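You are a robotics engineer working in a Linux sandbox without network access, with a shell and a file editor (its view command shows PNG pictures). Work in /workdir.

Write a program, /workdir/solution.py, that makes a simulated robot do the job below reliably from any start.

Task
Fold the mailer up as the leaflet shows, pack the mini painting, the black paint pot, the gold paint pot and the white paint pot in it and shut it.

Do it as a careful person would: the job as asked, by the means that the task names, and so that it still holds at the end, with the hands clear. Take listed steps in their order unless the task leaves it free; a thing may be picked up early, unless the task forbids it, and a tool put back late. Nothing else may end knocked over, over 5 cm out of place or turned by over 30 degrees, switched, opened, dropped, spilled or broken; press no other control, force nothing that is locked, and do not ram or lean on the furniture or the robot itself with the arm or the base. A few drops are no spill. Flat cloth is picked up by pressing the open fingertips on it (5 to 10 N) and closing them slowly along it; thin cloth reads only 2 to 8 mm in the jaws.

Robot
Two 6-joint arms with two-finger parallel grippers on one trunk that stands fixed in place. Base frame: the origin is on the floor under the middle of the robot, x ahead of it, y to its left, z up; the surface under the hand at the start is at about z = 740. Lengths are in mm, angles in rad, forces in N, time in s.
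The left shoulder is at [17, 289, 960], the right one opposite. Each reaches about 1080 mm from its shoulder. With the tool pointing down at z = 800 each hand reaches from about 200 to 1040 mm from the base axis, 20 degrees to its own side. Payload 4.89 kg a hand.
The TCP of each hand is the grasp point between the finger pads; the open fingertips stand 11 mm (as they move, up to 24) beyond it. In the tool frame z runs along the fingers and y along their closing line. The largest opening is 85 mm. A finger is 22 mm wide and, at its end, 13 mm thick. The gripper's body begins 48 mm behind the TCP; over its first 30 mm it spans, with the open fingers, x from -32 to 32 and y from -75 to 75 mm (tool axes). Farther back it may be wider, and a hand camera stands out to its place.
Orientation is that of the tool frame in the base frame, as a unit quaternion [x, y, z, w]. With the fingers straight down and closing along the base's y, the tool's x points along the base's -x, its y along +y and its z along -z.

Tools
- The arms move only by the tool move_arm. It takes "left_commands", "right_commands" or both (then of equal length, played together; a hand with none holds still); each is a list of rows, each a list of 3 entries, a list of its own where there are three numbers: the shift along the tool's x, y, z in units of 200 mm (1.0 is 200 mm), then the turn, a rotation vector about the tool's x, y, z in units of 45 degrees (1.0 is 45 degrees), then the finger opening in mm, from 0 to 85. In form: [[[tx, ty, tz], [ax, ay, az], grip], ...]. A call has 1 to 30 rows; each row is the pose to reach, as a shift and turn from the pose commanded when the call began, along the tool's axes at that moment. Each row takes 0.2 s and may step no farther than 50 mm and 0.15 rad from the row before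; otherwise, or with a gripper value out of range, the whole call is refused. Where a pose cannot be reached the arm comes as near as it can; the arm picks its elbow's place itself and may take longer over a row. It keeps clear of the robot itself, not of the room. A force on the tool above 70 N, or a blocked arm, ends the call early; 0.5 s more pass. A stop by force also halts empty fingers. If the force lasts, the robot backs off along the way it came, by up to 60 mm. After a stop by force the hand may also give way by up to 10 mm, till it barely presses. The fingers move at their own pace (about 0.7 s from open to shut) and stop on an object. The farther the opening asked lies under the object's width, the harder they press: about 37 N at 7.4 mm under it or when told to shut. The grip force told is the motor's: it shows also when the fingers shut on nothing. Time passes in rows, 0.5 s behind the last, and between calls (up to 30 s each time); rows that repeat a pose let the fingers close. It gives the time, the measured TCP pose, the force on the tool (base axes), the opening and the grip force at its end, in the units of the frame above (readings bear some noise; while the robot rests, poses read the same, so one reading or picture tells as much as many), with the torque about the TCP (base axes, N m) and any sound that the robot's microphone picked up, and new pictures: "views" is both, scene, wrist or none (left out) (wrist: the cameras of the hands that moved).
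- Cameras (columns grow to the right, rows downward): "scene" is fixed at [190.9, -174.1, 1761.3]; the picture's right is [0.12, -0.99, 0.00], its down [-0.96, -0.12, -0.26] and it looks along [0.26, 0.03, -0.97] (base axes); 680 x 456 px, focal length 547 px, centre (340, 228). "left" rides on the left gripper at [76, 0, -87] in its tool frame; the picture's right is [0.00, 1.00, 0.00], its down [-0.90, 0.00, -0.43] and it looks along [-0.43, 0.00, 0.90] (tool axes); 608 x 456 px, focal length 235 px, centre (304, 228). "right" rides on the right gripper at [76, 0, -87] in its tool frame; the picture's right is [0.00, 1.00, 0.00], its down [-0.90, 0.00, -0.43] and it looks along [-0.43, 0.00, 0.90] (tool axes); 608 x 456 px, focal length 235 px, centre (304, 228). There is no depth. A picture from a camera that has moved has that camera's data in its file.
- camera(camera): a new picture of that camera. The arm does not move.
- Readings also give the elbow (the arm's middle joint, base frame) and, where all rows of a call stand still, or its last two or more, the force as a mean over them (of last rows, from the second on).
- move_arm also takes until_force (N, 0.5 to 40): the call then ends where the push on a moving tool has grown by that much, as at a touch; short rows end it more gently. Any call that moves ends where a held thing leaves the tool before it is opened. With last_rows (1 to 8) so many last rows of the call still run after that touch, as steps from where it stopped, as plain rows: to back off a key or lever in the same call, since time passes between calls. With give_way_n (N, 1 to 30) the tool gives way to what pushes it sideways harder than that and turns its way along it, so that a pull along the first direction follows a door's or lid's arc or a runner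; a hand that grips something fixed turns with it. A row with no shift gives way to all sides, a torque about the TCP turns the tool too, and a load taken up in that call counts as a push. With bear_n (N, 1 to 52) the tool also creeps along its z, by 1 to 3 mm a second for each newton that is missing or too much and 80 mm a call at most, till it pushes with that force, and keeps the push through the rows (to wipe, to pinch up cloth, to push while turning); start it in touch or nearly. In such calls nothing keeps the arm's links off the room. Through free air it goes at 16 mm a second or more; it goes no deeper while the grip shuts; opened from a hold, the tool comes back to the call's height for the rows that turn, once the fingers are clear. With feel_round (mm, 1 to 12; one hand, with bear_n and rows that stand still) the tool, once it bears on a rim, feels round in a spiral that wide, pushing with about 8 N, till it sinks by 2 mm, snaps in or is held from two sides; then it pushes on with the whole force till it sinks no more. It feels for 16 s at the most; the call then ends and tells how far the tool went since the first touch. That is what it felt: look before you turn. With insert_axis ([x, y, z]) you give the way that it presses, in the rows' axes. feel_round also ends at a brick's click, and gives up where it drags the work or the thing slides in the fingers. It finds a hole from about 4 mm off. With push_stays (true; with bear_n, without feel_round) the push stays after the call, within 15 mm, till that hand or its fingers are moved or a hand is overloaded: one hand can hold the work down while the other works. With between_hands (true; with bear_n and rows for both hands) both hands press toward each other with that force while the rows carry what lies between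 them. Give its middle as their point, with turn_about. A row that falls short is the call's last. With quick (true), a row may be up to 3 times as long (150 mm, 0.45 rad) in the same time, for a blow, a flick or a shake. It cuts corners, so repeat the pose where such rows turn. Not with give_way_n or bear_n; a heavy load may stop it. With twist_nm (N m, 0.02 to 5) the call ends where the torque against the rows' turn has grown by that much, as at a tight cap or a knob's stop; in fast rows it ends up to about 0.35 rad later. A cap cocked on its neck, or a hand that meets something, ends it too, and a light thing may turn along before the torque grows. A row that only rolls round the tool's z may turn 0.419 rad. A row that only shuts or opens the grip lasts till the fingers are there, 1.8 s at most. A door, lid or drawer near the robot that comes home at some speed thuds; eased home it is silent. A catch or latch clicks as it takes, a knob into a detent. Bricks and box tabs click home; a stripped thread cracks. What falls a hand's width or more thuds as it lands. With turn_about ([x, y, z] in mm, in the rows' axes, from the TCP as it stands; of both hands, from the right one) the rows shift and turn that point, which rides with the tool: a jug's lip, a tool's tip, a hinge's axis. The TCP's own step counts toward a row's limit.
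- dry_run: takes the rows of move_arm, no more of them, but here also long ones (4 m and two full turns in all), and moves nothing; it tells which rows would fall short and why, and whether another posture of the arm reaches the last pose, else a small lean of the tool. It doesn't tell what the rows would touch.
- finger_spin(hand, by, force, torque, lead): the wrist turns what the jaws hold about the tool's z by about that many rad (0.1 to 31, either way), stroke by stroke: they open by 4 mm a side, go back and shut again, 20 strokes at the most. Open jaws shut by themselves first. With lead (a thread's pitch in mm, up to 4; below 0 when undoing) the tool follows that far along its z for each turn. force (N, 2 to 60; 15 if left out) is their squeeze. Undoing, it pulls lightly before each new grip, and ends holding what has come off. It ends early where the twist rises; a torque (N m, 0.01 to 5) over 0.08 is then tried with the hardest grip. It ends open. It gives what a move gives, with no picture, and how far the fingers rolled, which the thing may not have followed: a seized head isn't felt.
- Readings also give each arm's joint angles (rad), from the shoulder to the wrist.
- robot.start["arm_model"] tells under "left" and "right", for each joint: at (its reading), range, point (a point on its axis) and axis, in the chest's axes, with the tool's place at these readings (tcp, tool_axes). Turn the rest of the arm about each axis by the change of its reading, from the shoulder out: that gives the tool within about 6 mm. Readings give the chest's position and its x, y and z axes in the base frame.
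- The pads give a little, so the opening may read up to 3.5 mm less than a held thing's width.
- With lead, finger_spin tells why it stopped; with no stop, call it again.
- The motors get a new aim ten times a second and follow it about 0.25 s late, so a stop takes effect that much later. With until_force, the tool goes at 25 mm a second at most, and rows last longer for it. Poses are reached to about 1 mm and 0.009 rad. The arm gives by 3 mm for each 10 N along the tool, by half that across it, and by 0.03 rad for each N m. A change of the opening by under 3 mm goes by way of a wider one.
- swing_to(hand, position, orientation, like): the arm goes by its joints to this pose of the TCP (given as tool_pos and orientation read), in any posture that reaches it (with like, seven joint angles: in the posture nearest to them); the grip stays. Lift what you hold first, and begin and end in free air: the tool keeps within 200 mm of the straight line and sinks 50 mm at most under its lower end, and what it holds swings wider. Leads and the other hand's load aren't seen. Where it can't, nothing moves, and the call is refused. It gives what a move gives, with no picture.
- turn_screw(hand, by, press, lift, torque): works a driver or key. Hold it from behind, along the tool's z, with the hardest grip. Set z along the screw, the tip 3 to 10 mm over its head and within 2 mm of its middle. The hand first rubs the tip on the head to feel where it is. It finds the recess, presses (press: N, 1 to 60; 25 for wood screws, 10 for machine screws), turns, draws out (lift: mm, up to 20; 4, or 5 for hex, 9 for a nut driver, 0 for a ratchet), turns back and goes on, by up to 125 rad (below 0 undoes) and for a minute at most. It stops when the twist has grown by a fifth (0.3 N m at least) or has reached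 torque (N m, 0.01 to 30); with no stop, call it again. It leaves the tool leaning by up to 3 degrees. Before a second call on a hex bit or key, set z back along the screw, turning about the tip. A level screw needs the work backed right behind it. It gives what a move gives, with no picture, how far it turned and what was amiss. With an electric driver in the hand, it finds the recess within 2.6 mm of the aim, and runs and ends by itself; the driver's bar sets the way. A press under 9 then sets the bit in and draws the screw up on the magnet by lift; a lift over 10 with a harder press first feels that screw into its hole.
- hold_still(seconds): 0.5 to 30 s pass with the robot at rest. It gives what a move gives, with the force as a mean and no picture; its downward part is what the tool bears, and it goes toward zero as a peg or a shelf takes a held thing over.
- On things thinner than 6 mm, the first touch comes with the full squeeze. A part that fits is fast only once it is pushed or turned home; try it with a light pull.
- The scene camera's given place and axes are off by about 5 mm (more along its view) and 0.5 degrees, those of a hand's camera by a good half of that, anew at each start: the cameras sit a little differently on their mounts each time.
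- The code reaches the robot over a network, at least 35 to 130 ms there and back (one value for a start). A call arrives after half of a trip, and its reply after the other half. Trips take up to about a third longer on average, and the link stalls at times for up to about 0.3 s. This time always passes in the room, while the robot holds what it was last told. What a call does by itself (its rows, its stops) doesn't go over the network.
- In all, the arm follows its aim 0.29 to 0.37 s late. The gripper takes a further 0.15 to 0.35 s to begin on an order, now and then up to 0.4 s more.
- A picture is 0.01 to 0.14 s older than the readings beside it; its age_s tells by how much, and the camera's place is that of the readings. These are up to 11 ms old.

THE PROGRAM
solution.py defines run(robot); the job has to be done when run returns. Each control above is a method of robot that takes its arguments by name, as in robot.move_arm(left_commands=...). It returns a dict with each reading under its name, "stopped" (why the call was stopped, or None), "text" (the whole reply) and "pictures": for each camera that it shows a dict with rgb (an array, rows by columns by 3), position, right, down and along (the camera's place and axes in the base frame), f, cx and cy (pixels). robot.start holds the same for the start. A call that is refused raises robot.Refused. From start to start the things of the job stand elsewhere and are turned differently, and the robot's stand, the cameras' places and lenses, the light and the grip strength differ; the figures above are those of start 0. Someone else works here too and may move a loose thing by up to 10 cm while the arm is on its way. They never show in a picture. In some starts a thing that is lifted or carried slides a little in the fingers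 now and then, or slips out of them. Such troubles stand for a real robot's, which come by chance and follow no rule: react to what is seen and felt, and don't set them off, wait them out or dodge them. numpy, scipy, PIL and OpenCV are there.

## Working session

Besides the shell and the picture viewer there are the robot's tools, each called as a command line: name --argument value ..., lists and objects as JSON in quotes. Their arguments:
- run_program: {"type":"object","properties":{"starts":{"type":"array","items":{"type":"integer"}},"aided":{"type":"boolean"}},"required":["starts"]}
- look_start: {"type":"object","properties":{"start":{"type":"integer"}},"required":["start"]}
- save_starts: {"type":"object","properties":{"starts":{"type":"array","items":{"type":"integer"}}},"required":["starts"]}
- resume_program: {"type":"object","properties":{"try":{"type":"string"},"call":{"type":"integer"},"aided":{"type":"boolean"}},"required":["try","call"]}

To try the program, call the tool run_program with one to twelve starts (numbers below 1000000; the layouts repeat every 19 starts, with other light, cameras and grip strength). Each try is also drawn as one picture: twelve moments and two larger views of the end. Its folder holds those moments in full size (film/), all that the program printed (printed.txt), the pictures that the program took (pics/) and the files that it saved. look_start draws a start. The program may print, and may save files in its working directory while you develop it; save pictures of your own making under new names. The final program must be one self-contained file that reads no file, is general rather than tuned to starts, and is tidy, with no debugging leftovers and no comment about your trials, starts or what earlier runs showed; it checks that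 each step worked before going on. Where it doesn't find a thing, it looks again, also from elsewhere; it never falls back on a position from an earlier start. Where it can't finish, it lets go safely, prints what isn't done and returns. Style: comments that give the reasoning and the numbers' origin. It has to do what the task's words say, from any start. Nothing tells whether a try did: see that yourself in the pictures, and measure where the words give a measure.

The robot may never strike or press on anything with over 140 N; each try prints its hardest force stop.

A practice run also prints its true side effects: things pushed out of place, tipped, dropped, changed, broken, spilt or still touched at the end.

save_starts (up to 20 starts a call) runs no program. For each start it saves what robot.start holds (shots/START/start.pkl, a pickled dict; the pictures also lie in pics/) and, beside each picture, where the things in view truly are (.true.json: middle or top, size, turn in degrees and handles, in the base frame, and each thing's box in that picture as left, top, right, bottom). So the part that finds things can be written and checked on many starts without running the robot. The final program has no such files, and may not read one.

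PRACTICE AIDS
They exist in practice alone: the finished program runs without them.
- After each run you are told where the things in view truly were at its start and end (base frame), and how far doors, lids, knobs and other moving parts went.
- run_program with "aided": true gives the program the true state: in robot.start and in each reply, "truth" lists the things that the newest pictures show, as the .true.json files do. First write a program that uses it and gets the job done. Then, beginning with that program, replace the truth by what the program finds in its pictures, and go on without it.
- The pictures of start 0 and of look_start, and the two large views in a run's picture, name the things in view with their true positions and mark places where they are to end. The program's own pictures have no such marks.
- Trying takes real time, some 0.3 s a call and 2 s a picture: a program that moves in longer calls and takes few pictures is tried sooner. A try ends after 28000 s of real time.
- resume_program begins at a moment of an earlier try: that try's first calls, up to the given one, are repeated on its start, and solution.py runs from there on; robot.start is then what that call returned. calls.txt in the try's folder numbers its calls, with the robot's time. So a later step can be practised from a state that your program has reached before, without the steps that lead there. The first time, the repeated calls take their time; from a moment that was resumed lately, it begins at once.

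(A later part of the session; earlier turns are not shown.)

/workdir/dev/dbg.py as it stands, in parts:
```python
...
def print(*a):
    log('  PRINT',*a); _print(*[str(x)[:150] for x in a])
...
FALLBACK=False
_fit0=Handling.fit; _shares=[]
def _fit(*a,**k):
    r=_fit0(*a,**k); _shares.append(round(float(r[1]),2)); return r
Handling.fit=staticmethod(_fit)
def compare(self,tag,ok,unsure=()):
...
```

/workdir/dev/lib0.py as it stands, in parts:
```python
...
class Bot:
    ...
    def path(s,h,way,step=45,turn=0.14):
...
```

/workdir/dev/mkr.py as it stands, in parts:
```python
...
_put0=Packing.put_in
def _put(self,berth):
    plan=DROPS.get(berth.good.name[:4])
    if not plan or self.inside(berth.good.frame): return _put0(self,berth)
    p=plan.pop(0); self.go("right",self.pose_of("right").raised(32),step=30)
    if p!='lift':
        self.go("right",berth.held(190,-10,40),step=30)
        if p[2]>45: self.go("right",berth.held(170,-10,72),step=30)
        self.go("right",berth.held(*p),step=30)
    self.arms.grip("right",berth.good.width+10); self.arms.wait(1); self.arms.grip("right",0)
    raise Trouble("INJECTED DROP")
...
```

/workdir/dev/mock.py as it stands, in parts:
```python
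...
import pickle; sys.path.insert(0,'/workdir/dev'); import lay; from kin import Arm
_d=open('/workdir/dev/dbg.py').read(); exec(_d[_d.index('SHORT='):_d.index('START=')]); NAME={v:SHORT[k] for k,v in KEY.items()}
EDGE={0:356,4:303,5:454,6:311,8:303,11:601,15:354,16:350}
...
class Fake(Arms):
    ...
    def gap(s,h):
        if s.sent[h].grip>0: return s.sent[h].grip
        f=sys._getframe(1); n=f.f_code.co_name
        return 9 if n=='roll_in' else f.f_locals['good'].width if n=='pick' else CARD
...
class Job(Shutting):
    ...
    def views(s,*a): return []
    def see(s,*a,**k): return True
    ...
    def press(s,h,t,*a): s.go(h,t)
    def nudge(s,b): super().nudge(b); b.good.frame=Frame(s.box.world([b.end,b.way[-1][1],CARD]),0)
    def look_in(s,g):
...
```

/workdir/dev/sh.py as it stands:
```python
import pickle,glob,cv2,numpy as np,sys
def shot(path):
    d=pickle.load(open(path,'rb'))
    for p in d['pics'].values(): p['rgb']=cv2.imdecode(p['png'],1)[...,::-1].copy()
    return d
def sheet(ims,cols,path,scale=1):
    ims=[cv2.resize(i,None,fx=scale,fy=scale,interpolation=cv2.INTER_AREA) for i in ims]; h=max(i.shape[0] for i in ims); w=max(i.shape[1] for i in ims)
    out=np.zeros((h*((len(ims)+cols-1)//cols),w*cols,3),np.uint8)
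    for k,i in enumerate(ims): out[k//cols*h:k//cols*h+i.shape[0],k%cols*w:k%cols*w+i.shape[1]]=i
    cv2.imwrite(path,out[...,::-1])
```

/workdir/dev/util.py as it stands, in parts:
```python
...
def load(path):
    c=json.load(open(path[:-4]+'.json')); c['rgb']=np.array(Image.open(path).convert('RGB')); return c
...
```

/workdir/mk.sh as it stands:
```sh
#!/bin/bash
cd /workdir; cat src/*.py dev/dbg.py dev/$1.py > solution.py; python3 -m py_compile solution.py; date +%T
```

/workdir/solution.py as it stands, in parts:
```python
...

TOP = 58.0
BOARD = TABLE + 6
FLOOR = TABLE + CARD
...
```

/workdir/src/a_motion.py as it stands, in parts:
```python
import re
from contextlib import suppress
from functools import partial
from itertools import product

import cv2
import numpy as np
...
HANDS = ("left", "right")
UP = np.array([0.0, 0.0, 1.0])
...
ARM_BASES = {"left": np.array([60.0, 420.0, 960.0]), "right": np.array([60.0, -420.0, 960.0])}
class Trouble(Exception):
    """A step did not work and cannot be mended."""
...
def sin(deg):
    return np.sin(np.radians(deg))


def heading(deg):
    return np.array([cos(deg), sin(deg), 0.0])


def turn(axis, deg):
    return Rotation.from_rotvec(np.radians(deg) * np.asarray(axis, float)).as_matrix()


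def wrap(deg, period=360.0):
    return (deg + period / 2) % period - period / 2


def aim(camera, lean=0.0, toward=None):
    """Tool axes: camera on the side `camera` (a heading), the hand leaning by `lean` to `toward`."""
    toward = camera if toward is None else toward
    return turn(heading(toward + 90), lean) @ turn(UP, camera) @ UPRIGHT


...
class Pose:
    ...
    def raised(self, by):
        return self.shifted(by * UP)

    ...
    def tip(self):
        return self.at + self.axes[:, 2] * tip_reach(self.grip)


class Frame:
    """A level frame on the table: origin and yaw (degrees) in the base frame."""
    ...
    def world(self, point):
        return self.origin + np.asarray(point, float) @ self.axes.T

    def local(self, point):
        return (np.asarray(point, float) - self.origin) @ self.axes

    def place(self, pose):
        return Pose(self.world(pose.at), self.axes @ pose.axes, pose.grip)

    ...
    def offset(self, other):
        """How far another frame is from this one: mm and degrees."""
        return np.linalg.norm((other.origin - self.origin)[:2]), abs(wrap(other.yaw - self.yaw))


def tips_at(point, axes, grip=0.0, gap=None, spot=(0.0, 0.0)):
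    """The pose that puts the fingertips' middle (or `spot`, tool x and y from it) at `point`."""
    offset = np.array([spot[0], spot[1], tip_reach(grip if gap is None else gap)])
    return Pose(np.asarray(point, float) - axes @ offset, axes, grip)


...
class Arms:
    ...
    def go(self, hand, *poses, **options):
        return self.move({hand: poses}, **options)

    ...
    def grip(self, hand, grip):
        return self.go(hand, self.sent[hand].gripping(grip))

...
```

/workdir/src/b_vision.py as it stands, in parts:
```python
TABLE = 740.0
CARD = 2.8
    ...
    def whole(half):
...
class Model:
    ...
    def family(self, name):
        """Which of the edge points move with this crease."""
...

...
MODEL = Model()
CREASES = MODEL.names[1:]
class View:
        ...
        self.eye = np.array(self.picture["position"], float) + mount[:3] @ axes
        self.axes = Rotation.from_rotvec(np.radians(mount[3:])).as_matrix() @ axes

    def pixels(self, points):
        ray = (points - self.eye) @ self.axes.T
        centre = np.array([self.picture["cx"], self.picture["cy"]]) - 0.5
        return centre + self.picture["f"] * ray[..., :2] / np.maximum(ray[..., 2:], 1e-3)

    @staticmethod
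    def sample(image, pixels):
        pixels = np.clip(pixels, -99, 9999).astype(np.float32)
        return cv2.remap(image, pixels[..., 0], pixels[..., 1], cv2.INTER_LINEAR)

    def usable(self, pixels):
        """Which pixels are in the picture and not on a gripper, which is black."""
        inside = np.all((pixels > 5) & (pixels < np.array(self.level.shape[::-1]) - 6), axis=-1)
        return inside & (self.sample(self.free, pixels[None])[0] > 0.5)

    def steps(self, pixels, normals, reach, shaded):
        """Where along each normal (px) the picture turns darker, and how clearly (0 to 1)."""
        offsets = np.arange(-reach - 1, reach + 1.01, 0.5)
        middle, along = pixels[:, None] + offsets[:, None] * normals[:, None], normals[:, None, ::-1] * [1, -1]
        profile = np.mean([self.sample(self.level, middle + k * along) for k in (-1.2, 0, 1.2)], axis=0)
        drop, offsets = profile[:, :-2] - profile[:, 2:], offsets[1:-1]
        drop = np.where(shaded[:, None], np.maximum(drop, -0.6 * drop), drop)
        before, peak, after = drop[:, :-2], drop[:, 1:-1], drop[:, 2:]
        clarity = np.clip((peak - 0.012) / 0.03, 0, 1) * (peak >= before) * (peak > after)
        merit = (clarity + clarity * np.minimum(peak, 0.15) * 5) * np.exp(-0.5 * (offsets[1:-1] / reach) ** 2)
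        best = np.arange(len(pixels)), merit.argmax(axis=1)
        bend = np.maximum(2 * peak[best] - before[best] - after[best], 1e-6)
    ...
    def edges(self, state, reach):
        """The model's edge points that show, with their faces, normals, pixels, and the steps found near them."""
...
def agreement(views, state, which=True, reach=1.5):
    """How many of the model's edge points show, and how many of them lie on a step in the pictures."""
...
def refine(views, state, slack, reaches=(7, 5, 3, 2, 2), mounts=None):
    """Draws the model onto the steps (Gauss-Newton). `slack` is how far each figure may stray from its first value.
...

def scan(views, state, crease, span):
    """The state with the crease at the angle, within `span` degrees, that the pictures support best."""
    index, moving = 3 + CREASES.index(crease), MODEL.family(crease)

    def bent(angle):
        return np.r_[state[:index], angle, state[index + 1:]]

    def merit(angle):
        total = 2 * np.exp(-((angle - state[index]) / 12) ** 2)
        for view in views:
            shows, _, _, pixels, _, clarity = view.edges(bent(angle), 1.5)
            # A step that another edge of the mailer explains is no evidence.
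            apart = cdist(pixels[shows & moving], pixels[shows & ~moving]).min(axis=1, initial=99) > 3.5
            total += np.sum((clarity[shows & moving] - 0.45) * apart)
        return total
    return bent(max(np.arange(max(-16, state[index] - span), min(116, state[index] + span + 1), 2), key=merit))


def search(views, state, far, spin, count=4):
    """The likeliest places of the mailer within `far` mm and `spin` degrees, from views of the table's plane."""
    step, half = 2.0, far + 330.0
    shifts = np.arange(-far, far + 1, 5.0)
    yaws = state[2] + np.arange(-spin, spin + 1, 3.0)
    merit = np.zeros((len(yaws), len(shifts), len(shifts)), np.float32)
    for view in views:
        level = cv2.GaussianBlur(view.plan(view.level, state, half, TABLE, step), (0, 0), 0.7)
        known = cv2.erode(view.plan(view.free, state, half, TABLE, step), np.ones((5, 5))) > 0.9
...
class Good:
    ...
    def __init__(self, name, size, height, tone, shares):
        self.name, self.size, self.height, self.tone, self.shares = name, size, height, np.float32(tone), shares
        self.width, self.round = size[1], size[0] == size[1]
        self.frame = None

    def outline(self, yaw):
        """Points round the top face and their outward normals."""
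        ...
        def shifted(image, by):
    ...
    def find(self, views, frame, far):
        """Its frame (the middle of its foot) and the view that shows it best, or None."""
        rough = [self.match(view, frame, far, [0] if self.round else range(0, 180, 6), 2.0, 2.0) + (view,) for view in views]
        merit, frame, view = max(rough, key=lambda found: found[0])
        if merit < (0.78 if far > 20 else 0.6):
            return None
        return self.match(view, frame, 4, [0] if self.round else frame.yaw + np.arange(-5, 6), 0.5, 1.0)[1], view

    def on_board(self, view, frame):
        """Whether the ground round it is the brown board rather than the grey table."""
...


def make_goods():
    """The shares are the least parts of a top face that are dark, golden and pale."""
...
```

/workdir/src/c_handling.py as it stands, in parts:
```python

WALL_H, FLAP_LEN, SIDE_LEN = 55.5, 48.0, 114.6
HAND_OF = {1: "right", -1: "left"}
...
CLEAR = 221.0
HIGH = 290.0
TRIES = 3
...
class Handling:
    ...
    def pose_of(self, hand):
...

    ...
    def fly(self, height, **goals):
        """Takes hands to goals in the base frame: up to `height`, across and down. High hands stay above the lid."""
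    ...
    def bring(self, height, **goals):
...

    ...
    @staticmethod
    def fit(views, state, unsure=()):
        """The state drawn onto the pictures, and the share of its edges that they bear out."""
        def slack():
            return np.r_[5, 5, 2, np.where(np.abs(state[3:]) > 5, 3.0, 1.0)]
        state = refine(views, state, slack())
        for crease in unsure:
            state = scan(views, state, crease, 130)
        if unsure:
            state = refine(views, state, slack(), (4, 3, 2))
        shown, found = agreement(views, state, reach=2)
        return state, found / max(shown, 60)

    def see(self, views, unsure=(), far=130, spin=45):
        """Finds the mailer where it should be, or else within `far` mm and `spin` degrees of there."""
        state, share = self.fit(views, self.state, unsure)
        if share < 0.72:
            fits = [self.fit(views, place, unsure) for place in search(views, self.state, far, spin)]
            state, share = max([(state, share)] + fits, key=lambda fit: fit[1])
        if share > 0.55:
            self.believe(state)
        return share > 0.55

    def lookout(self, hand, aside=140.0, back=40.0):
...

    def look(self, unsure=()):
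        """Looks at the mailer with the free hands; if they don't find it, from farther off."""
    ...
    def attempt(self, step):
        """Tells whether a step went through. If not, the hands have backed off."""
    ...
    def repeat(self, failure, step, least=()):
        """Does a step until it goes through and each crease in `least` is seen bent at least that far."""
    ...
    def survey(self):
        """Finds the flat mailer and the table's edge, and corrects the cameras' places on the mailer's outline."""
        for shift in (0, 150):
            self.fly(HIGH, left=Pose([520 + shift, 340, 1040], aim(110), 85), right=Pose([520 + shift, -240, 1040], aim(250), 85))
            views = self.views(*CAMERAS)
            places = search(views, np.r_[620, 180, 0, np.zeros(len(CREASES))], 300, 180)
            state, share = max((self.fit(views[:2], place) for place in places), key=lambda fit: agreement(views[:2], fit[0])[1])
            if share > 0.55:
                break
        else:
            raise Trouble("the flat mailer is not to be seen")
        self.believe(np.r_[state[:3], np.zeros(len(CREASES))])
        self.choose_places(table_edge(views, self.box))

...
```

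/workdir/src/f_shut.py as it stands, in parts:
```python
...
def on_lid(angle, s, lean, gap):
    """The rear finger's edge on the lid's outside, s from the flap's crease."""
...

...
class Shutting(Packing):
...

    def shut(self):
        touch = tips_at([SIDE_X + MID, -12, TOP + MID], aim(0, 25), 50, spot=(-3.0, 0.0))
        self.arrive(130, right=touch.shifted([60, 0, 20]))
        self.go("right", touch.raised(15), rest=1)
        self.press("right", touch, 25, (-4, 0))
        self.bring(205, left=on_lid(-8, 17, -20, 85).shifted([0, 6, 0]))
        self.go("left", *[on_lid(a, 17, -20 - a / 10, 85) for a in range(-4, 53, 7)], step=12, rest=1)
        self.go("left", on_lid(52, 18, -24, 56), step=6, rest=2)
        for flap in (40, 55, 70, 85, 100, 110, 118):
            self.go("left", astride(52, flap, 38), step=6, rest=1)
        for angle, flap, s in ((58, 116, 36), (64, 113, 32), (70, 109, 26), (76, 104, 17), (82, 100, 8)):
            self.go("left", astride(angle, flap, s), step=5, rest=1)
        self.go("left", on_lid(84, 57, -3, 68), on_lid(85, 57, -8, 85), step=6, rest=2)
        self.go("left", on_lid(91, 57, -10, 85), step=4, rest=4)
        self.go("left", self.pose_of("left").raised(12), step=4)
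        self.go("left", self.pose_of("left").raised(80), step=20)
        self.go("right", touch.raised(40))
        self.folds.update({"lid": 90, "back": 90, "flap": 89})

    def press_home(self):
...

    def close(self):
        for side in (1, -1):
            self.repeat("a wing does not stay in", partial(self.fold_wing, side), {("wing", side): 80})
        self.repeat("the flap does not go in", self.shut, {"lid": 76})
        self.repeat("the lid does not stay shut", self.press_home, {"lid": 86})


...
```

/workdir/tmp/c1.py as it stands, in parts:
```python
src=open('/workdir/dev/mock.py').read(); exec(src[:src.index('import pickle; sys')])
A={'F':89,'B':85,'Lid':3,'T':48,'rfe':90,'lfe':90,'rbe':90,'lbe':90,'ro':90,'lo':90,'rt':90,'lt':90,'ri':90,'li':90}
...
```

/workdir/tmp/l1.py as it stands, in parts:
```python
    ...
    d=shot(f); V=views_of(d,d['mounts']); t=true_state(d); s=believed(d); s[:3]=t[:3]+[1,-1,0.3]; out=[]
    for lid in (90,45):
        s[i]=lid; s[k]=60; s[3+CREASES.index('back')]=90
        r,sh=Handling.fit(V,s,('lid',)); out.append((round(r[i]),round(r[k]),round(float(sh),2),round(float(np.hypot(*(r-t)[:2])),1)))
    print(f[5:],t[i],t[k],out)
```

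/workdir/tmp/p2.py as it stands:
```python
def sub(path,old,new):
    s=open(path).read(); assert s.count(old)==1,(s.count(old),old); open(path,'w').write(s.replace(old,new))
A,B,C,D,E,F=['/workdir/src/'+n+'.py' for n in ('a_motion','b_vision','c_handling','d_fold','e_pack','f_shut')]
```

```bash
cd /workdir && python3 - <<'E'
exec(open('/workdir/tmp/p2.py').read())
sub(B,'''def scan(views, state, crease, span):
    """The state with the crease at the angle, within `span` degrees, that the pictures support best."""
    index, moving = 3 + CREASES.index(crease), MODEL.family(crease)

    def bent(angle):
        return np.r_[state[:index], angle, state[index + 1:]]

    def merit(angle):
        total = 2 * np.exp(-((angle - state[index]) / 12) ** 2)
        for view in views:
            shows, _, _, pixels, _, clarity = view.edges(bent(angle), 1.5)
''','''def bent(state, crease, angle):
    state = state.copy()
    state[3 + CREASES.index(crease)] = angle
    return state


def scan(views, state, crease):
    """The state with the crease at the angle that the pictures support best."""
    expected, moving = state[3 + CREASES.index(crease)], MODEL.family(crease)

    def merit(angle):
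        total = 2 * np.exp(-((angle - expected) / 12) ** 2)
        for view in views:
            shows, _, _, pixels, _, clarity = view.edges(bent(state, crease, angle), 1.5)
''')
sub(B,'''    return bent(max(np.arange(max(-16, state[index] - span), min(116, state[index] + span + 1), 2), key=merit))''','''    return bent(state, crease, max(range(-16, 116, 2), key=merit))''')
sub(C,'''    @staticmethod
    def fit(views, state, unsure=()):
        """The state drawn onto the pictures, and the share of its edges that they bear out."""
        def slack():
            return np.r_[5, 5, 2, np.where(np.abs(state[3:]) > 5, 3.0, 1.0)]
        state = refine(views, state, slack())
        for crease in unsure:
            state = scan(views, state, crease, 130)
        if unsure:
            state = refine(views, state, slack(), (4, 3, 2))
        shown, found = agreement(views, state, reach=2)
        return state, found / max(shown, 60)

''','')
s=open(C).read().replace('self.fit(','fit(').replace('key=lambda fit: fit[1]','key=itemgetter(1)').replace('key=lambda fit: agreement(views[:2], fit[0])[1]','key=lambda found: agreement(views[:2], found[0])[1]'); open(C,'w').write(s)
sub(B,'''def search(views''','''def fit(views, state, unsure=()):
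    """The state drawn onto the pictures, with the `unsure` creases at any angle, and the share of it borne out."""
    def slack():
        return np.r_[5, 5, 2, np.where(np.abs(state[3:]) > 5, 3.0, 1.0)]
    if "lid" in unsure:
        # The lid hides the tray as it comes down, so its own edges say too little: each angle is fitted as a whole.
        return max((fit(views, bent(state, "lid", angle)) for angle in range(90, -1, -10)), key=itemgetter(1))
    state = refine(views, state, slack())
    for crease in unsure:
        state = scan(views, state, crease)
    if unsure:
        state = refine(views, state, slack(), (4, 3, 2))
    shown, found = agreement(views, state, reach=2)
    return state, found / max(shown, 60)


def search(views''')
sub(B,'key=lambda found: found[0])','key=itemgetter(0))')
sub(A,'from itertools import product\n','from itertools import product\nfrom operator import itemgetter\n')
sub('/workdir/dev/dbg.py','''_fit0=Handling.fit; _shares=[]
def _fit(*a,**k):
    r=_fit0(*a,**k); _shares.append(round(float(r[1]),2)); return r
Handling.fit=staticmethod(_fit)''','''_fit0=fit; _shares=[]
def fit(*a,**k):
    r=_fit0(*a,**k); _shares.append(round(float(r[1]),2)); return r''')
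E
sed -i 's/Handling.fit/fit/; s/for lid in (90,45)/for lid in (90,)/' tmp/l1.py; cat >> tmp/l1.py <<'E'
    print('    ',[(round(r[i]),round(float(sh),2)) for r,sh in (fit(V,bent(s,'lid',a)) for a in range(90,-1,-10))])
E
time python3 tmp/l1.py
```

```text
048_start92/shot058.pkl 39.6 63.4 [(39, 62, 0.94, 1.5)]
     [(85, 0.73), (81, 0.72), (69, 0.65), (60, 0.77), (47, 0.87), (39, 0.94), (29, 0.74), (17, 0.61), (9, 0.58), (0, 0.55)]
048_start92/shot060.pkl 40.0 63.4 [(39, 62, 0.93, 1.9)]
     [(88, 0.64), (80, 0.63), (69, 0.56), (59, 0.81), (48, 0.86), (39, 0.93), (31, 0.68), (19, 0.53), (9, 0.55), (0, 0.55)]
048_start92/shot062.pkl 47.4 63.4 [(47, 62, 0.95, 1.5)]
     [(91, 0.68), (81, 0.65), (69, 0.58), (60, 0.79), (47, 0.95), (43, 0.74), (31, 0.61), (21, 0.61), (10, 0.6), (0, 0.59)]
048_start92/shot064.pkl 51.5 50.0 [(50, 53, 0.93, 1.6)]
     [(86, 0.7), (82, 0.74), (69, 0.69), (56, 0.87), (50, 0.93), (36, 0.68), (31, 0.63), (20, 0.53), (9, 0.5), (0, 0.56)]
048_start92/shot066.pkl 51.7 50.4 [(50, 54, 0.94, 1.6)]
     [(85, 0.66), (80, 0.72), (66, 0.66), (56, 0.87), (50, 0.94), (38, 0.63), (28, 0.5), (20, 0.51), (10, 0.49), (0, 0.53)]
046_start78/shot052.pkl 91.2 89.0 [(91, 60, 0.96, 1.3)]
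     [(91, 0.96), (89, 0.96), (65, 0.7), (60, 0.75), (47, 0.8), (39, 0.84), (27, 0.82), (20, 0.7), (9, 0.62), (0, 0.63)]
046_start79/shot053.pkl 91.2 89.0 [(90, 60, 0.98, 1.5)]
     [(90, 0.98), (84, 0.89), (65, 0.7), (59, 0.78), (48, 0.83), (40, 0.87), (29, 0.82), (20, 0.74), (11, 0.62), (0, 0.63)]
046_start81/shot050.pkl 91.2 89.0 [(91, 60, 0.98, 0.7)]
     [(91, 0.98), (90, 0.97), (66, 0.69), (60, 0.77), (49, 0.83), (41, 0.84), (31, 0.81), (20, 0.71), (11, 0.62), (0, 0.59)]
046_start83/shot050.pkl 91.2 89.0 [(92, 60, 1.0, 2.2)]
     [(92, 1.0), (79, 0.88), (65, 0.75), (61, 0.79), (49, 0.88), (39, 0.91), (28, 0.86), (21, 0.75), (11, 0.66), (0, 0.64)]
046_start85/shot049.pkl 91.2 89.0 [(91, 60, 0.96, 1.3)]
     [(91, 0.96), (90, 0.96), (66, 0.67), (61, 0.75), (51, 0.82), (39, 0.84), (31, 0.79), (22, 0.71), (12, 0.61), (0, 0.58)]
046_start86/shot061.pkl 91.2 89.0 [(90, 60, 0.99, 0.9)]
     [(90, 0.99), (81, 0.87), (66, 0.72), (58, 0.78), (49, 0.86), (38, 0.89), (29, 0.83), (21, 0.72), (9, 0.63), (0, 0.64)]
046_start88/shot052.pkl 90.0 89.0 [(91, 60, 0.97, 0.6)]
     [(91, 0.97), (90, 0.97), (65, 0.71), (60, 0.77), (49, 0.83), (40, 0.85), (31, 0.82), (20, 0.72), (11, 0.64), (0, 0.62)]
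046_start89/shot050.pkl 91.2 89.0 [(92, 60, 0.97, 0.7)]
     [(92, 0.97), (90, 0.97), (65, 0.7), (62, 0.76), (51, 0.84), (40, 0.84), (30, 0.8), (21, 0.68), (12, 0.63), (0, 0.62)]
046_start93/shot050.pkl 91.2 89.0 [(90, 60, 0.97, 1.3)]
     [(91, 0.97), (90, 0.97), (66, 0.7), (60, 0.76), (50, 0.8), (39, 0.85), (28, 0.81), (21, 0.7), (9, 0.63), (-1, 0.62)]
046_start94/shot050.pkl 91.2 88.3 [(91, 60, 0.96, 1.7)]
     [(91, 0.96), (79, 0.8), (65, 0.69), (60, 0.75), (49, 0.81), (41, 0.83), (30, 0.79), (20, 0.68), (11, 0.58), (0, 0.55)]
real	0m49.149s
user	0m49.218s
sys	0m0.104s
```

```bash
cd /workdir && cat > src/e_pack.py <<'E'


# ----------------------------------------------------------------------------------------------------------------------
# Packing. The tray is 165 x 100 inside and its walls are 58 high. The wings come down along the side walls and the flap
# along the front wall, so the goods keep within x = +-75 and behind y = -46.5. The painting (70 x 50) lies front left,
# one pot (40 across) beside it, and the other two stand in a row behind them.

BOARD = TABLE + 6
FLOOR = TABLE + CARD
FLAP_ROOM = -46.5
FINGER = 13.0

# A berth: the hand's lean, the grip's depth, the way along the floor from where the good goes down to where it is let
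# go, the x to which it is then pushed, and the hand's cant. At the walls' height the finger links stand 27 outside the
# pads, so a good is let go near the middle or with the links canted off the wall. The back row lies under the flap
# and takes more lean.
Berth = namedtuple("Berth", "lean depth way end cant")
PAINTING_BERTH = Berth(6, 10, [(-8, -17)], -32, 0)
POT_BERTHS = (Berth(22, 12, [(18, 25), (18, 28.5), (-20, 28.5)], -42, 0),
              Berth(22, 12, [(20, 24), (20, 28)], None, 0),
              Berth(6, 9, [(38, -19)], None, 9))


def reach_in(x, y, z, lean, grip=0.0, gap=None, cant=0.0):
    """The fingertips at x, y, z in the mailer. Higher up the hand leans 11 degrees more, to pass the flap."""
    return tips_at([x, y, z], turn([0, -1, 0], cant) @ aim(-90, lean + np.interp(z, [18, 33], [0, 11])), grip, gap)


def way_out(grip=0.0):
    """Out over the front wall, and on to where the gripper's body (75 to each side) can turn clear of the flap."""
    return [reach_in(10, -25, 85, 6, grip), reach_in(10, -78, 100, 6, grip)]


def held(good, x, y, z, grip=0.0):
    """The hand's pose with the middle of the good's foot at x, y, z in the mailer."""
    berth = good.berth
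    rise = good.height - berth.depth + good.width / 2 * sin(berth.cant)
    return reach_in(x, y, z + rise, berth.lean, grip, good.width, berth.cant)


class Packing(Folding):
    def __init__(self, robot):
        super().__init__(robot)
        self.goods = make_goods()

    def inside(self, frame):
        return frame is not None and bool(np.all(np.abs(self.box.local(frame.origin)[:2]) < (80, 48)))

    def lying(self, good):
        """A good's x and y in the mailer's frame."""
        return self.box.local(good.frame.origin)[:2]

    def spot(self, good, views, near, far):
        """Where the pictures show a good within `far` mm of the frame `near`, on whatever it stands on; or None."""
        found = good.find(views, near, far)
        if found is None:
            return None
        frame, view = found
        ground = FLOOR if self.inside(frame) else BOARD if good.on_board(view, frame) else TABLE
        if abs(ground - frame.origin[2]) > 0.1:
            found = good.find([view], Frame([*frame.origin[:2], ground], 0), 14)
        return found and found[0]

    def overlook(self, goods):
        """Looks for goods from high up. A drawing on the leaflet can pass for one, but not from two sides alike."""
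        sightings = {good: {} for good in goods}
        for good in goods:
            good.frame = None
        for x, y, camera in ((130, -130, 180), (150, -190, 240), (170, 40, 210), (260, -120, 150)):
            self.fly(HIGH, right=tips_at([self.edge + x, y, TABLE + HIGH], aim(camera), 85))
            for view, good in product(self.views("scene", "right"), goods):
                frame = good.frame or self.spot(good, [view], Frame([self.edge + 250, -50, BOARD], 0), 400)
                if frame is not None:
                    seen = sightings[good]
                    seen[tuple(view.eye.round(-1))] = frame
                    # 15 mm is what the scene camera's 5 mm and 0.5 degrees come to on the table.
                    if sum(frame.offset(other)[0] < 15 for other in seen.values()) > 1:
                        good.frame = frame
            if all(good.frame for good in goods):
                return

    def close_up(self, good):
        """Looks for a good from near by, within 130 mm of where it was: it may have been moved by 100."""
        for camera in (180, 240):
            self.fly(110, right=tips_at(good.frame.origin + 20 * heading(camera) + 170 * UP, aim(camera), 85))
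            frame = self.spot(good, self.views("right"), good.frame, 130)
            if frame is not None:
                good.frame = frame
                return True
        return False

    def look_in(self, good):
        """Tells whether a good lies in the mailer. The hand stays before the flap or above it, its camera looks in."""
        for x, y, z, camera in ((-20, -78, 100, 35), (66, -75, 100, 165), (60, -35, CLEAR, 180)):
            self.bring(z, right=tips_at([x, y, z], aim(camera), 85))
            views = self.views(*HANDS)
            self.see(views)
            frame = self.spot(good, views[1:], Frame(self.box.world([0, 0, CARD]), 0), 66)
            if self.inside(frame):
                good.frame = frame
                return True
        return False

    def stand_off(self):
        """Takes the right hand past the wing, which still stands out to x = 125."""
        self.bring(100, right=tips_at([200, -78, 130], aim(-90), 85))

    def hunt(self, good):
        """Looks for a good where it was last, in the mailer, and then all over the table. Tells whether it is seen."""
        last = good.frame
        if last is not None and not self.inside(last) and self.close_up(good) or self.look_in(good):
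            return True
        self.overlook([good])
        if good.frame is not None and not self.inside(good.frame):
            return self.close_up(good)
        good.frame = good.frame or last
        return False

    def grasp_heading(self, good):
        """The camera's side for a grasp. Round a pot it is the one that leaves the fingers the most room."""
        if not good.round:
            return 180 + wrap(good.frame.yaw - 180, 180)
        others = [other.frame.origin for other in self.goods if other is not good and other.frame is not None]
        # The tray counts as a block of pots, whose middles lie 20 inside its outline.
        others += [self.box.world([x, y, 0]) for x, y in product(range(-72, 73, 24), range(-33, 34, 22))]

        def merit(camera):
            fingers = good.frame.origin + np.outer([40, -40], heading(camera + 90))
            # The wrist leans over the camera; within 290 of the arm's base the arm would fold into itself.
            wrist = np.linalg.norm((good.frame.origin + 110 * heading(camera) - ARM_BASES["right"])[:2])
            return cdist(fingers, others).min(initial=60) - abs(camera - 180) / 20 + min(0, wrist - 290)
        return max(range(120, 271 if self.box.offset(good.frame)[0] < 200 else 241, 15), key=merit)

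    def pick(self, good):
        """Grips a good. On the table it gets a last look from just above, and the way down ends at the first touch."""
        arms, berth = self.arms, good.berth
        if self.inside(good.frame):
            poses = [held(good, *self.lying(good), z, good.width + 10) for z in (31, 20, CARD)]
            self.go("right", *way_out(good.width + 10)[::-1], poses[0], rest=2)
            down = [self.box.place(pose) for pose in poses[1:]]
        else:
            grasp = tips_at(good.frame.origin + (good.height - berth.depth) * UP,
                            aim(self.grasp_heading(good), berth.lean), min(85, good.width + 18), good.width)
            self.fly(110, right=grasp.raised(55))
            frame = self.spot(good, self.views("right"), good.frame, 10)
            if frame is None or frame.offset(good.frame)[0] > 7:
                raise Trouble(f"the {good.name} has moved")
            down = [grasp.raised(22), grasp]
        if arms.go("right", *down, step=5, until_force=8):
            raise Trouble(f"the fingers landed on something beside the {good.name}")
        arms.grip("right", 0)
        # The opening may read 3.5 under the width.
        if abs(arms.gap("right") - good.width) > 4:
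            raise Trouble(f"the {good.name} is not in the fingers")

    def put_in(self, good):
        """Carries a good low, so that a slip does it no harm, and sets it on the mailer's floor by touch."""
        carry, way = partial(self.go, "right", carrying=True), good.berth.way
        x, y = way[0]
        if self.inside(good.frame):
            carry(*[held(good, *self.lying(good), z) for z in (8, 20, 31)], step=12)
        else:
            # 32 up clears the other goods (23 high); a foot at 72 clears the wall, with the 11 degrees of lean.
            carry(self.pose_of("right").raised(32), held(good, 190, -10, 40), step=30, rest=1)
            if not self.see(self.views(*HANDS)):
                raise Trouble("the mailer is not to be seen")
            carry(held(good, 170, -10, 72), held(good, x, min(y, 0), 72), step=30)
        carry(held(good, x, y, 31), step=14, rest=1)
        carry(held(good, x, y, 20), held(good, x, y, CARD + 1.2), step=5, until_force=8)
        # A good that has slid in the fingers lands early by less than the grip's depth; on another good, by more.
        height = self.pose_of("right").at[2] - held(good, x, y, 0).at[2]
        if height > 12:
            raise Trouble(f"the {good.name} does not reach the mailer's floor")
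        carry(*[held(good, *point, height) for point in way], step=6, rest=1)
        self.arms.grip("right", good.width + 4)
        self.go("right", *[held(good, *way[-1], z, good.width + 4) for z in (8, 20, 31)], step=12)
        self.go("right", *way_out(good.width + 4))

    def transfer(self, good):
        arms = self.arms
        self.pick(good)
        try:
            self.put_in(good)
            good.frame = Frame(self.box.world([*good.berth.way[-1], CARD]), 0)
        except Trouble:
            # What is still in the fingers is lowered until it stands; what has slipped lies about under the hand.
            pose = arms.sent["right"]
            good.frame = Frame([*pose.tip[:2], BOARD], 0)
            if pose.grip == 0 and arms.gap("right") > 30:
                arms.go("right", pose.raised(TABLE + 8 - pose.tip[2]), step=10, until_force=6)
            raise

    def nudge(self, good):
        """Pushes a good to the left along the mailer's floor, with shut fingers that come down 5 beside it."""
        x, y = self.lying(good)

        def at(x, z):
            return reach_in(x + good.width / 2 + FINGER, np.clip(y, -25, 29), z, good.berth.lean)
        self.go("right", *way_out()[::-1], at(x + 5, 38), rest=2)
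        if self.go("right", at(x + 5, 30), at(x + 5, 12), step=6, until_force=8):
            raise Trouble(f"there is no room for the fingers beside the {good.name}")
        self.go("right", at(good.berth.end, 12), step=10, rest=1)
        self.go("right", at(good.berth.end + 5, 14), at(good.berth.end + 5, 38), *way_out())

    def next_step(self, good):
        """What brings a good nearer to its berth; None if it is there, or where the hand has no room to move it."""
        if not self.inside(good.frame):
            return self.transfer
        (x, y), berth = self.lying(good), good.berth
        front = y + good.outline(good.frame.yaw - self.box.yaw)[0][:, 1].min()
        in_row = abs(y - berth.way[-1][1]) < 8 and front > FLAP_ROOM
        # The links need 27 beside the pads: that leaves 82 - 27 for a nudge's fingers, and 52 for a good's edge.
        if in_row and berth.end is not None and berth.end + 4.5 < x < 55 - 5 - FINGER - good.width / 2:
            return self.nudge
        if in_row and abs(x - (berth.end or berth.way[-1][0])) < 8:
            return None
        return self.transfer if abs(x) + good.width / 2 < 52 else None

    def pack(self, good):
        """Looks where a good is and brings it a step on, until it is seen in its berth or will not get nearer."""
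        looks_inside = 0
        for _ in range(3 * TRIES):
            self.fly(CLEAR, left=self.lookout("left", 220))
            if not self.hunt(good):
                if not self.inside(good.frame):
                    raise Trouble(f"the {good.name} is not to be seen")
                print(f"The {good.name} went into the mailer and is nowhere else, but does not show there.")
                return
            step = self.next_step(good)
            looks_inside += self.inside(good.frame)
            if step is None or looks_inside > TRIES:
                self.stand_off()
                return
            if not self.attempt(partial(step, good)):
                self.look()
        raise Trouble(f"the {good.name} is not packed")

    def pack_all(self):
        painting, *pots = self.goods
        self.overlook(self.goods)
        painting.berth = PAINTING_BERTH
        self.pack(painting)
        free = list(POT_BERTHS)
        for pot in pots:
            pot.berth = free[0]
            self.pack(pot)
            # A pot that has slipped into another berth keeps that one.
            pot.berth = min(free, key=lambda berth: np.linalg.norm(self.lying(pot) - berth.way[-1]))
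            free.remove(pot.berth)
        for good in self.goods[:-1]:
            if not self.look_in(good):
                self.pack(good)
        self.stand_off()
        self.look()
E
python3 - <<'E'
exec(open('/workdir/tmp/p2.py').read())
sub(A,'import re\n','import re\nfrom collections import namedtuple\n')
sub(B,'        self.frame = None\n','        self.frame = self.berth = None\n')
sub(C,'WALL_H, FLAP_LEN','TOP = 58.0\nWALL_H, FLAP_LEN')
sub(F,'    def shut(self):','    def tuck_flap(self):')
sub(F,'''        self.bring(205, left=on_lid(-8, 17, -20, 85).shifted([0, 6, 0]))
        self.go("left", *[on_lid(a, 17, -20 - a / 10, 85) for a in range(-4, 53, 7)], step=12, rest=1)
''','''        first, *sweep = [on_lid(a, 17, -20 - a / 10, 85) for a in np.linspace(min(44, self.folds["lid"] - 7), 52, 10)]
        self.bring(205, left=first.shifted([0, 6, 0]))
        self.go("left", *sweep, step=12, rest=1)
''')
sub(F,'''"back": 90, "flap": 89})''','''"back": 90, "flap": 60})''')
sub(F,'''    def close(self):''','''    def shut(self):
        if self.folds["lid"] < 76:
            self.tuck_flap()
            self.look(["lid"])
        if self.folds["lid"] < 76:
            raise Trouble("the flap did not go in")
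        self.press_home()

    def close(self):''')
sub(F,'''        self.repeat("the flap does not go in", self.shut, {"lid": 76})
        self.repeat("the lid does not stay shut", self.press_home, {"lid": 86})''','''        self.repeat("the lid does not stay shut", self.shut, {"lid": 86})''')
M='/workdir/dev/mkr.py'
s=open(M).read().replace('def _put(self,berth)','def _put(self,good)').replace('berth.good','good').replace('_put0(self,berth)','_put0(self,good)').replace('berth.held(','held(good,'); open(M,'w').write(s)
sub('/workdir/dev/mock.py',"b.good.frame=Frame(s.box.world([b.end,b.way[-1][1],CARD]),0)","b.frame=Frame(s.box.world([b.berth.end,b.berth.way[-1][1],CARD]),0)")
E
python3 dev/mock.py 0,5,11 | cut -c1-300; python3 dev/mkr.py 046_start92 24 "{'mini':[(0,-5,72)],'blac':[(25,0,72)],'gold':[(50,0,72)]}" && ./mk.sh r1
```

```text
0 [550. 280.] [500. 335.] 671s 
5 [619. 280.] [554. 335.] 667s look_in:95 right j2 0.094
11 [766.  131.7] [701.  225.9] 664s overlook:70 right j2 0.094; close_up:85 right j2 0.094
17:03:59
```

resume_program --try "046_start92" --call 191 --aided true

```text
start 92: the program ran to its end; ended at 1004 s after 342 calls; force stops 0; side effects: none; picture: runs/049_start92/film.png
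truly, at the start (base frame, mm): mailer middle [602.0, 217.0, 741.0], turned -67.0 degrees; mini painting middle [602.0, -194.0, 754.0], turned 98.0 degrees; mailer inside top [606.0, 219.0, 743.0], turned -67.0 degrees; black paint pot middle [668.0, -285.0, 758.0], turned 86.0 degrees; gold paint pot middle [590.0, -290.0, 758.0], turned 95.0 degrees; white paint pot middle [512.0, -295.0, 758.0], turned 104.0 degrees; small goods board middle [585.0, -240.0, 743.0], turned 94.0 degrees; mailer front wall middle [530.0, 187.0, 741.0], turned to 0.0 degrees (shut 90.0, open 0.0); mailer right outer wall middle [649.0, 108.0, 741.0], turned to -0.0 degrees (shut 90.0, open 0.0); mailer right front ear middle [574.0, 86.0, 741.0], turned to -0.0 degrees (shut 90.0, open 0.0); mailer right wall top middle [661.0, 80.0, 741.0], turned to -0.0 degrees (shut 90.0, open 0.0); mailer back wall middle [675.0, 248.0, 741.0], turned to -0.0 degrees (shut 90.0, open 0.0); mailer right back ear middle [717.0, 147.0, 741.0], turned to 0.0 degrees (shut 90.0, open 0.0); mailer right inner wall middle [672.0, 52.0, 741.0], turned to -0.0 degrees (shut 90.0, open 0.0); mailer left front ear middle [488.0, 288.0, 741.0], turned to -0.0 degrees (shut 90.0, open 0.0); mailer left outer wall middle [556.0, 327.0, 741.0], turned to -0.0 degrees (shut 90.0, open 0.0)
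truly, at the end (base frame, mm): mailer middle [504.0, 330.0, 741.0], turned -89.0 degrees; mailer left wall top middle [504.0, 417.0, 796.0], turned to 91.2 degrees (shut 90.0, open 0.0); mailer right wall top middle [505.0, 242.0, 797.0], turned to 89.7 degrees (shut 90.0, open 0.0); mailer left lid wing middle [504.0, 408.0, 774.0], turned to 92.5 degrees (shut 90.0, open 0.0); mailer right lid wing middle [506.0, 250.0, 774.0], turned to 89.6 degrees (shut 90.0, open 0.0); mailer left outer wall middle [504.0, 421.0, 769.0], turned to 89.5 degrees (shut 90.0, open 0.0); mailer left inner wall middle [504.0, 414.0, 770.0], turned to 88.1 degrees (shut 90.0, open 0.0); mailer right outer wall middle [505.0, 239.0, 769.0], turned to 89.5 degrees (shut 90.0, open 0.0); mailer right inner wall middle [505.0, 246.0, 770.0], turned to 89.6 degrees (shut 90.0, open 0.0); mailer lid middle [505.0, 330.0, 794.0], turned to 91.3 degrees (shut 90.0, open 0.0); mailer front wall middle [452.0, 329.0, 769.0], turned to 89.0 degrees (shut 90.0, open 0.0); mailer tuck flap middle [456.0, 329.0, 768.0], turned to 88.3 degrees (shut 90.0, open 0.0); mailer back wall middle [555.0, 330.0, 769.0], turned to 91.4 degrees (shut 90.0, open 0.0)
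truly, parts that move: mailer front wall turns from 90 (shut) to 0 (open) degrees: 0 at the start, 0 to 89.9 on the way, 89 at the end; mailer right outer wall turns from 90 (shut) to 0 (open) degrees: -0 at the start, -0 to 90.5 on the way, 89.5 at the end; mailer right front ear turns from 90 (shut) to 0 (open) degrees: -0 at the start, -0 to 89.4 on the way, 89.4 at the end; mailer right wall top turns from 90 (shut) to 0 (open) degrees: -0 at the start, -0 to 89.7 on the way, 89.7 at the end; mailer back wall turns from 90 (shut) to 0 (open) degrees: -0 at the start, -0 to 91.4 on the way, 91.4 at the end; mailer right back ear turns from 90 (shut) to 0 (open) degrees: 0 at the start, 0 to 90.8 on the way, 90.1 at the end; mailer right inner wall turns from 90 (shut) to 0 (open) degrees: -0 at the start, -0 to 89.7 on the way, 89.6 at the end; mailer left front ear turns from 90 (shut) to 0 (open) degrees: -0 at the start, -0 to 89.4 on the way, 89.4 at the end
Setback: INJECTED DROP
Setback: INJECTED DROP
Setback: the fingers landed on something beside the black paint pot
Setback: the fingers landed on something beside the black paint pot
Setback: the fingers landed on something beside the black paint pot
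Setback: INJECTED DROP
The gold paint pot went into the mailer and is nowhere else, but does not show there.
Setback: the white paint pot does not reach the mailer's floor
Setback: there is no room for the fingers beside the white paint pot
Setback: there is no room for the fingers beside the white paint pot
Setback: there is no room for the fingers beside the white paint pot
The gold paint pot went into the mailer and is nowhere else, but does not show there.
DONE
```

```bash
cd /workdir && sed -n '/INJECTED/,/glance<fold_wing/p' runs/049_start92/log.txt | grep -E "@|SPOT|PRINT|STOP" | grep -v "overlook none" | cut -c1-170 | head -80; cat > tmp/v1.py <<'E'
import sys; sys.path.insert(0,'dev')
from vt import *
ims=[]
fs=[f for f in sorted(glob.glob('runs/049_start92/shot*.pkl')) if pickle.load(open(f,'rb'))['tag'].startswith('look_in')]
for f in (fs[3],fs[7],fs[10],fs[-3]):
    d=shot(f); ims.append(d['pics']['right']['rgb'][0:330,84:524]); print(f)
sheet(ims,4,'tmp/a.png',0.75)
E
python3 tmp/v1.py
```

```text
  PRINT Setback: INJECTED DROP
  SPOT 8 mini look_in [ 0.6 -7.5  2.8] 88 err[-1.3 -0.  -0.2] 0 
480s #38 put_in:1244 mini@[ 2 -6 40]177t11 | r[ 2 -7 38] g70.3
481s #39 put_in:1251 mini@[ -7 -17  40]177t11 | r[ -7 -18  39] g70.3
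483s #40 put_in:1252 mini@[ -7 -16  12]177t1 | r[ -8 -18  11] g70.3
  SPOT 9 mini look_in [ -7.2 -17.1   2.8] 89 err[-1.8 -0.  -0.2] 0 
504s #51 nudge:1285 mini@[-31 -17  11]179t0 | r[ 16 -17  12] g0.1
  SPOT 10 mini look_in [-30.7 -17.1   2.8] -90 err[-1.4 -0.6 -0.2] 0 
  SPOT 11 blac close_up [613.6 175.1   6. ] err[-2.9 -0.5  0. ] 
  SPOT 12 blac pick [613.6 175.1   6. ] err[-2.9 -0.5  0. ] 
532s #64 pick:1234 blac@[616 177  18]85t0 | r[614 174  15] g39.2
533s #65 _put:1570 blac@[615 177  50]85t0 | r[614 174  47] g39.2
537s #66 _put:1572 blac@[191  -8  54]84t11 | r[191 -11  51] g39.2
538s #67 _put:1573 blac@[171  -9  86]84t11 | r[170 -11  83] g39.2
540s #68 _put:1574 blac@[26  1 86]84t11 | r[26  0 82] g39.2
541s #69 _put:1575 blac@[26  1 15]79t0 | r[26 -1 84] g49.3
  PRINT Setback: INJECTED DROP
  SPOT 14 blac look_in [25.5  1.   2.8] err[-1.4 -0.2 -0.2] 
   STOP 81 stopped in row 7 (right hand): the force on the tool changed by as much as was asked; the commanded 
  PRINT Setback: the fingers landed on something beside the black paint pot
  SPOT 16 blac look_in [25.5  1.   2.8] err[-1.7 -0.4 -0.2] 
   STOP 93 stopped in row 7 (right hand): the force on the tool changed by as much as was asked; the commanded 
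  PRINT Setback: the fingers landed on something beside the black paint pot
  SPOT 18 blac look_in [25.5  1.6  2.8] err[-1.3 -0.4 -0.2] 
   STOP 105 stopped in row 7 (right hand): the force on the tool changed by as much as was asked; the commanded 
  PRINT Setback: the fingers landed on something beside the black paint pot
  SPOT 20 blac look_in [25.5  1.1  2.8] err[-1.  -0.5 -0.2] 
  SPOT 21 gold close_up [620.3 100.2   6. ] err[-2.9 -1.5  0. ] 
  SPOT 22 gold pick [619.4  99.6   6. ] err[-3.4 -0.5  0. ] 
640s #124 _put:1570 gold@[622  98  50]95t0 | r[621  99  49] g39.4
644s #125 _put:1572 gold@[191  -9  51]93t11 | r[190 -10  50] g39.4
645s #126 _put:1573 gold@[171  -9  84]93t11 | r[170 -10  83] g39.4
647s #127 _put:1574 gold@[51  0 84]93t11 | r[50  0 83] g39.4
648s #128 _put:1575 gold@[63 29 22]-21t87 | r[50 -1 85] g49.8
  PRINT Setback: INJECTED DROP
  SPOT 24 gold look_in none 
  SPOT 25 gold look_in none 
  SPOT 26 gold look_in none 
  PRINT The gold paint pot went into the mailer and is nowhere else, but does not show there.
  SPOT 31 whit close_up [624.8  23.9   6. ] err[-1.4  0.   0. ] 
  SPOT 32 whit pick [624.8  23.9   6. ] err[-1.4  0.   0. ] 
708s #165 put_in:1247 whit@[191 -10  51]102t11 | r[190  -9  51] g39.2
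711s #168 put_in:1250 whit@[18  0 84]102t11 | r[18  1 83] g39.2
713s #169 put_in:1251 whit@[19 24 43]102t11 | r[18 24 42] g39.2
   STOP 170 stopped in row 4 (right hand): the force on the tool changed by as much as was asked; the commanded 
714s #170 put_in:1252 whit@[19 23 40]102t8 | r[18 24 40] g38.8
   STOP 171 stopped in row 2 (right hand): the force on the tool changed by as much as was asked; the commanded 
715s #171 transfer:1273 whit@[19 22 40]102t0 | r[18 24 39] g38.8
  PRINT Setback: the white paint pot does not reach the mailer's floor
717s #172 withdraw:774 whit@[ 8 36 23]90t87 | r[18 23 40] g46.6
  SPOT 35 whit look_in [ 8.1 36.2  2.8] err[-1.5 -0.6  4.8] WRONG 
   STOP 184 stopped in row 3 (right hand): the force on the tool changed by as much as was asked; the commanded 
  PRINT Setback: there is no room for the fingers beside the white paint pot
  SPOT 37 whit look_in [ 8.7 36.2  2.8] err[-1.3 -0.8  4.8] WRONG 
757s #195 nudge:1282 mail@[505 330 741]-90t0 mini@[-31 -17  11]180t0 blac@[24  1 15]80t0 gold@[64 30 22]-19t87 whit@[ 8 36 22]91t87 | r[47 29 38] g0.0
   STOP 196 stopped in row 3 (right hand): the force on the tool changed by as much as was asked; the commanded 
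  PRINT Setback: there is no room for the fingers beside the white paint pot
  SPOT 39 whit look_in [ 8.3 36.1  2.8] err[-1.9 -1.1  4.8] WRONG 
778s #207 nudge:1282 mini@[-31 -17  11]-179t0 gold@[64 31 22]-17t87 whit@[ 9 37 22]92t87 | r[46 29 38] g0.0
   STOP 208 stopped in row 3 (right hand): the force on the tool changed by as much as was asked; the commanded 
  PRINT Setback: there is no room for the fingers beside the white paint pot
  SPOT 41 whit look_in [ 8.3 36.9  2.8] err[-1.4 -0.7  4.8] WRONG 
  SPOT 42 mini look_in [-31.6 -16.8   2.8] -89 err[-1.4 -0.1 -0.2] 0 
  SPOT 43 blac look_in [24.   1.3  2.8] err[-0.9 -0.6 -0.2] 
  SPOT 44 gold look_in none 
  SPOT 45 gold look_in none 
  SPOT 46 gold look_in none 
  SPOT 47 gold look_in none 
  SPOT 48 gold look_in none 
  SPOT 49 gold look_in none 
  PRINT The gold paint pot went into the mailer and is nowhere else, but does not show there.
runs/049_start92/shot014.pkl
runs/049_start92/shot024.pkl
runs/049_start92/shot035.pkl
runs/049_start92/shot047.pkl
```

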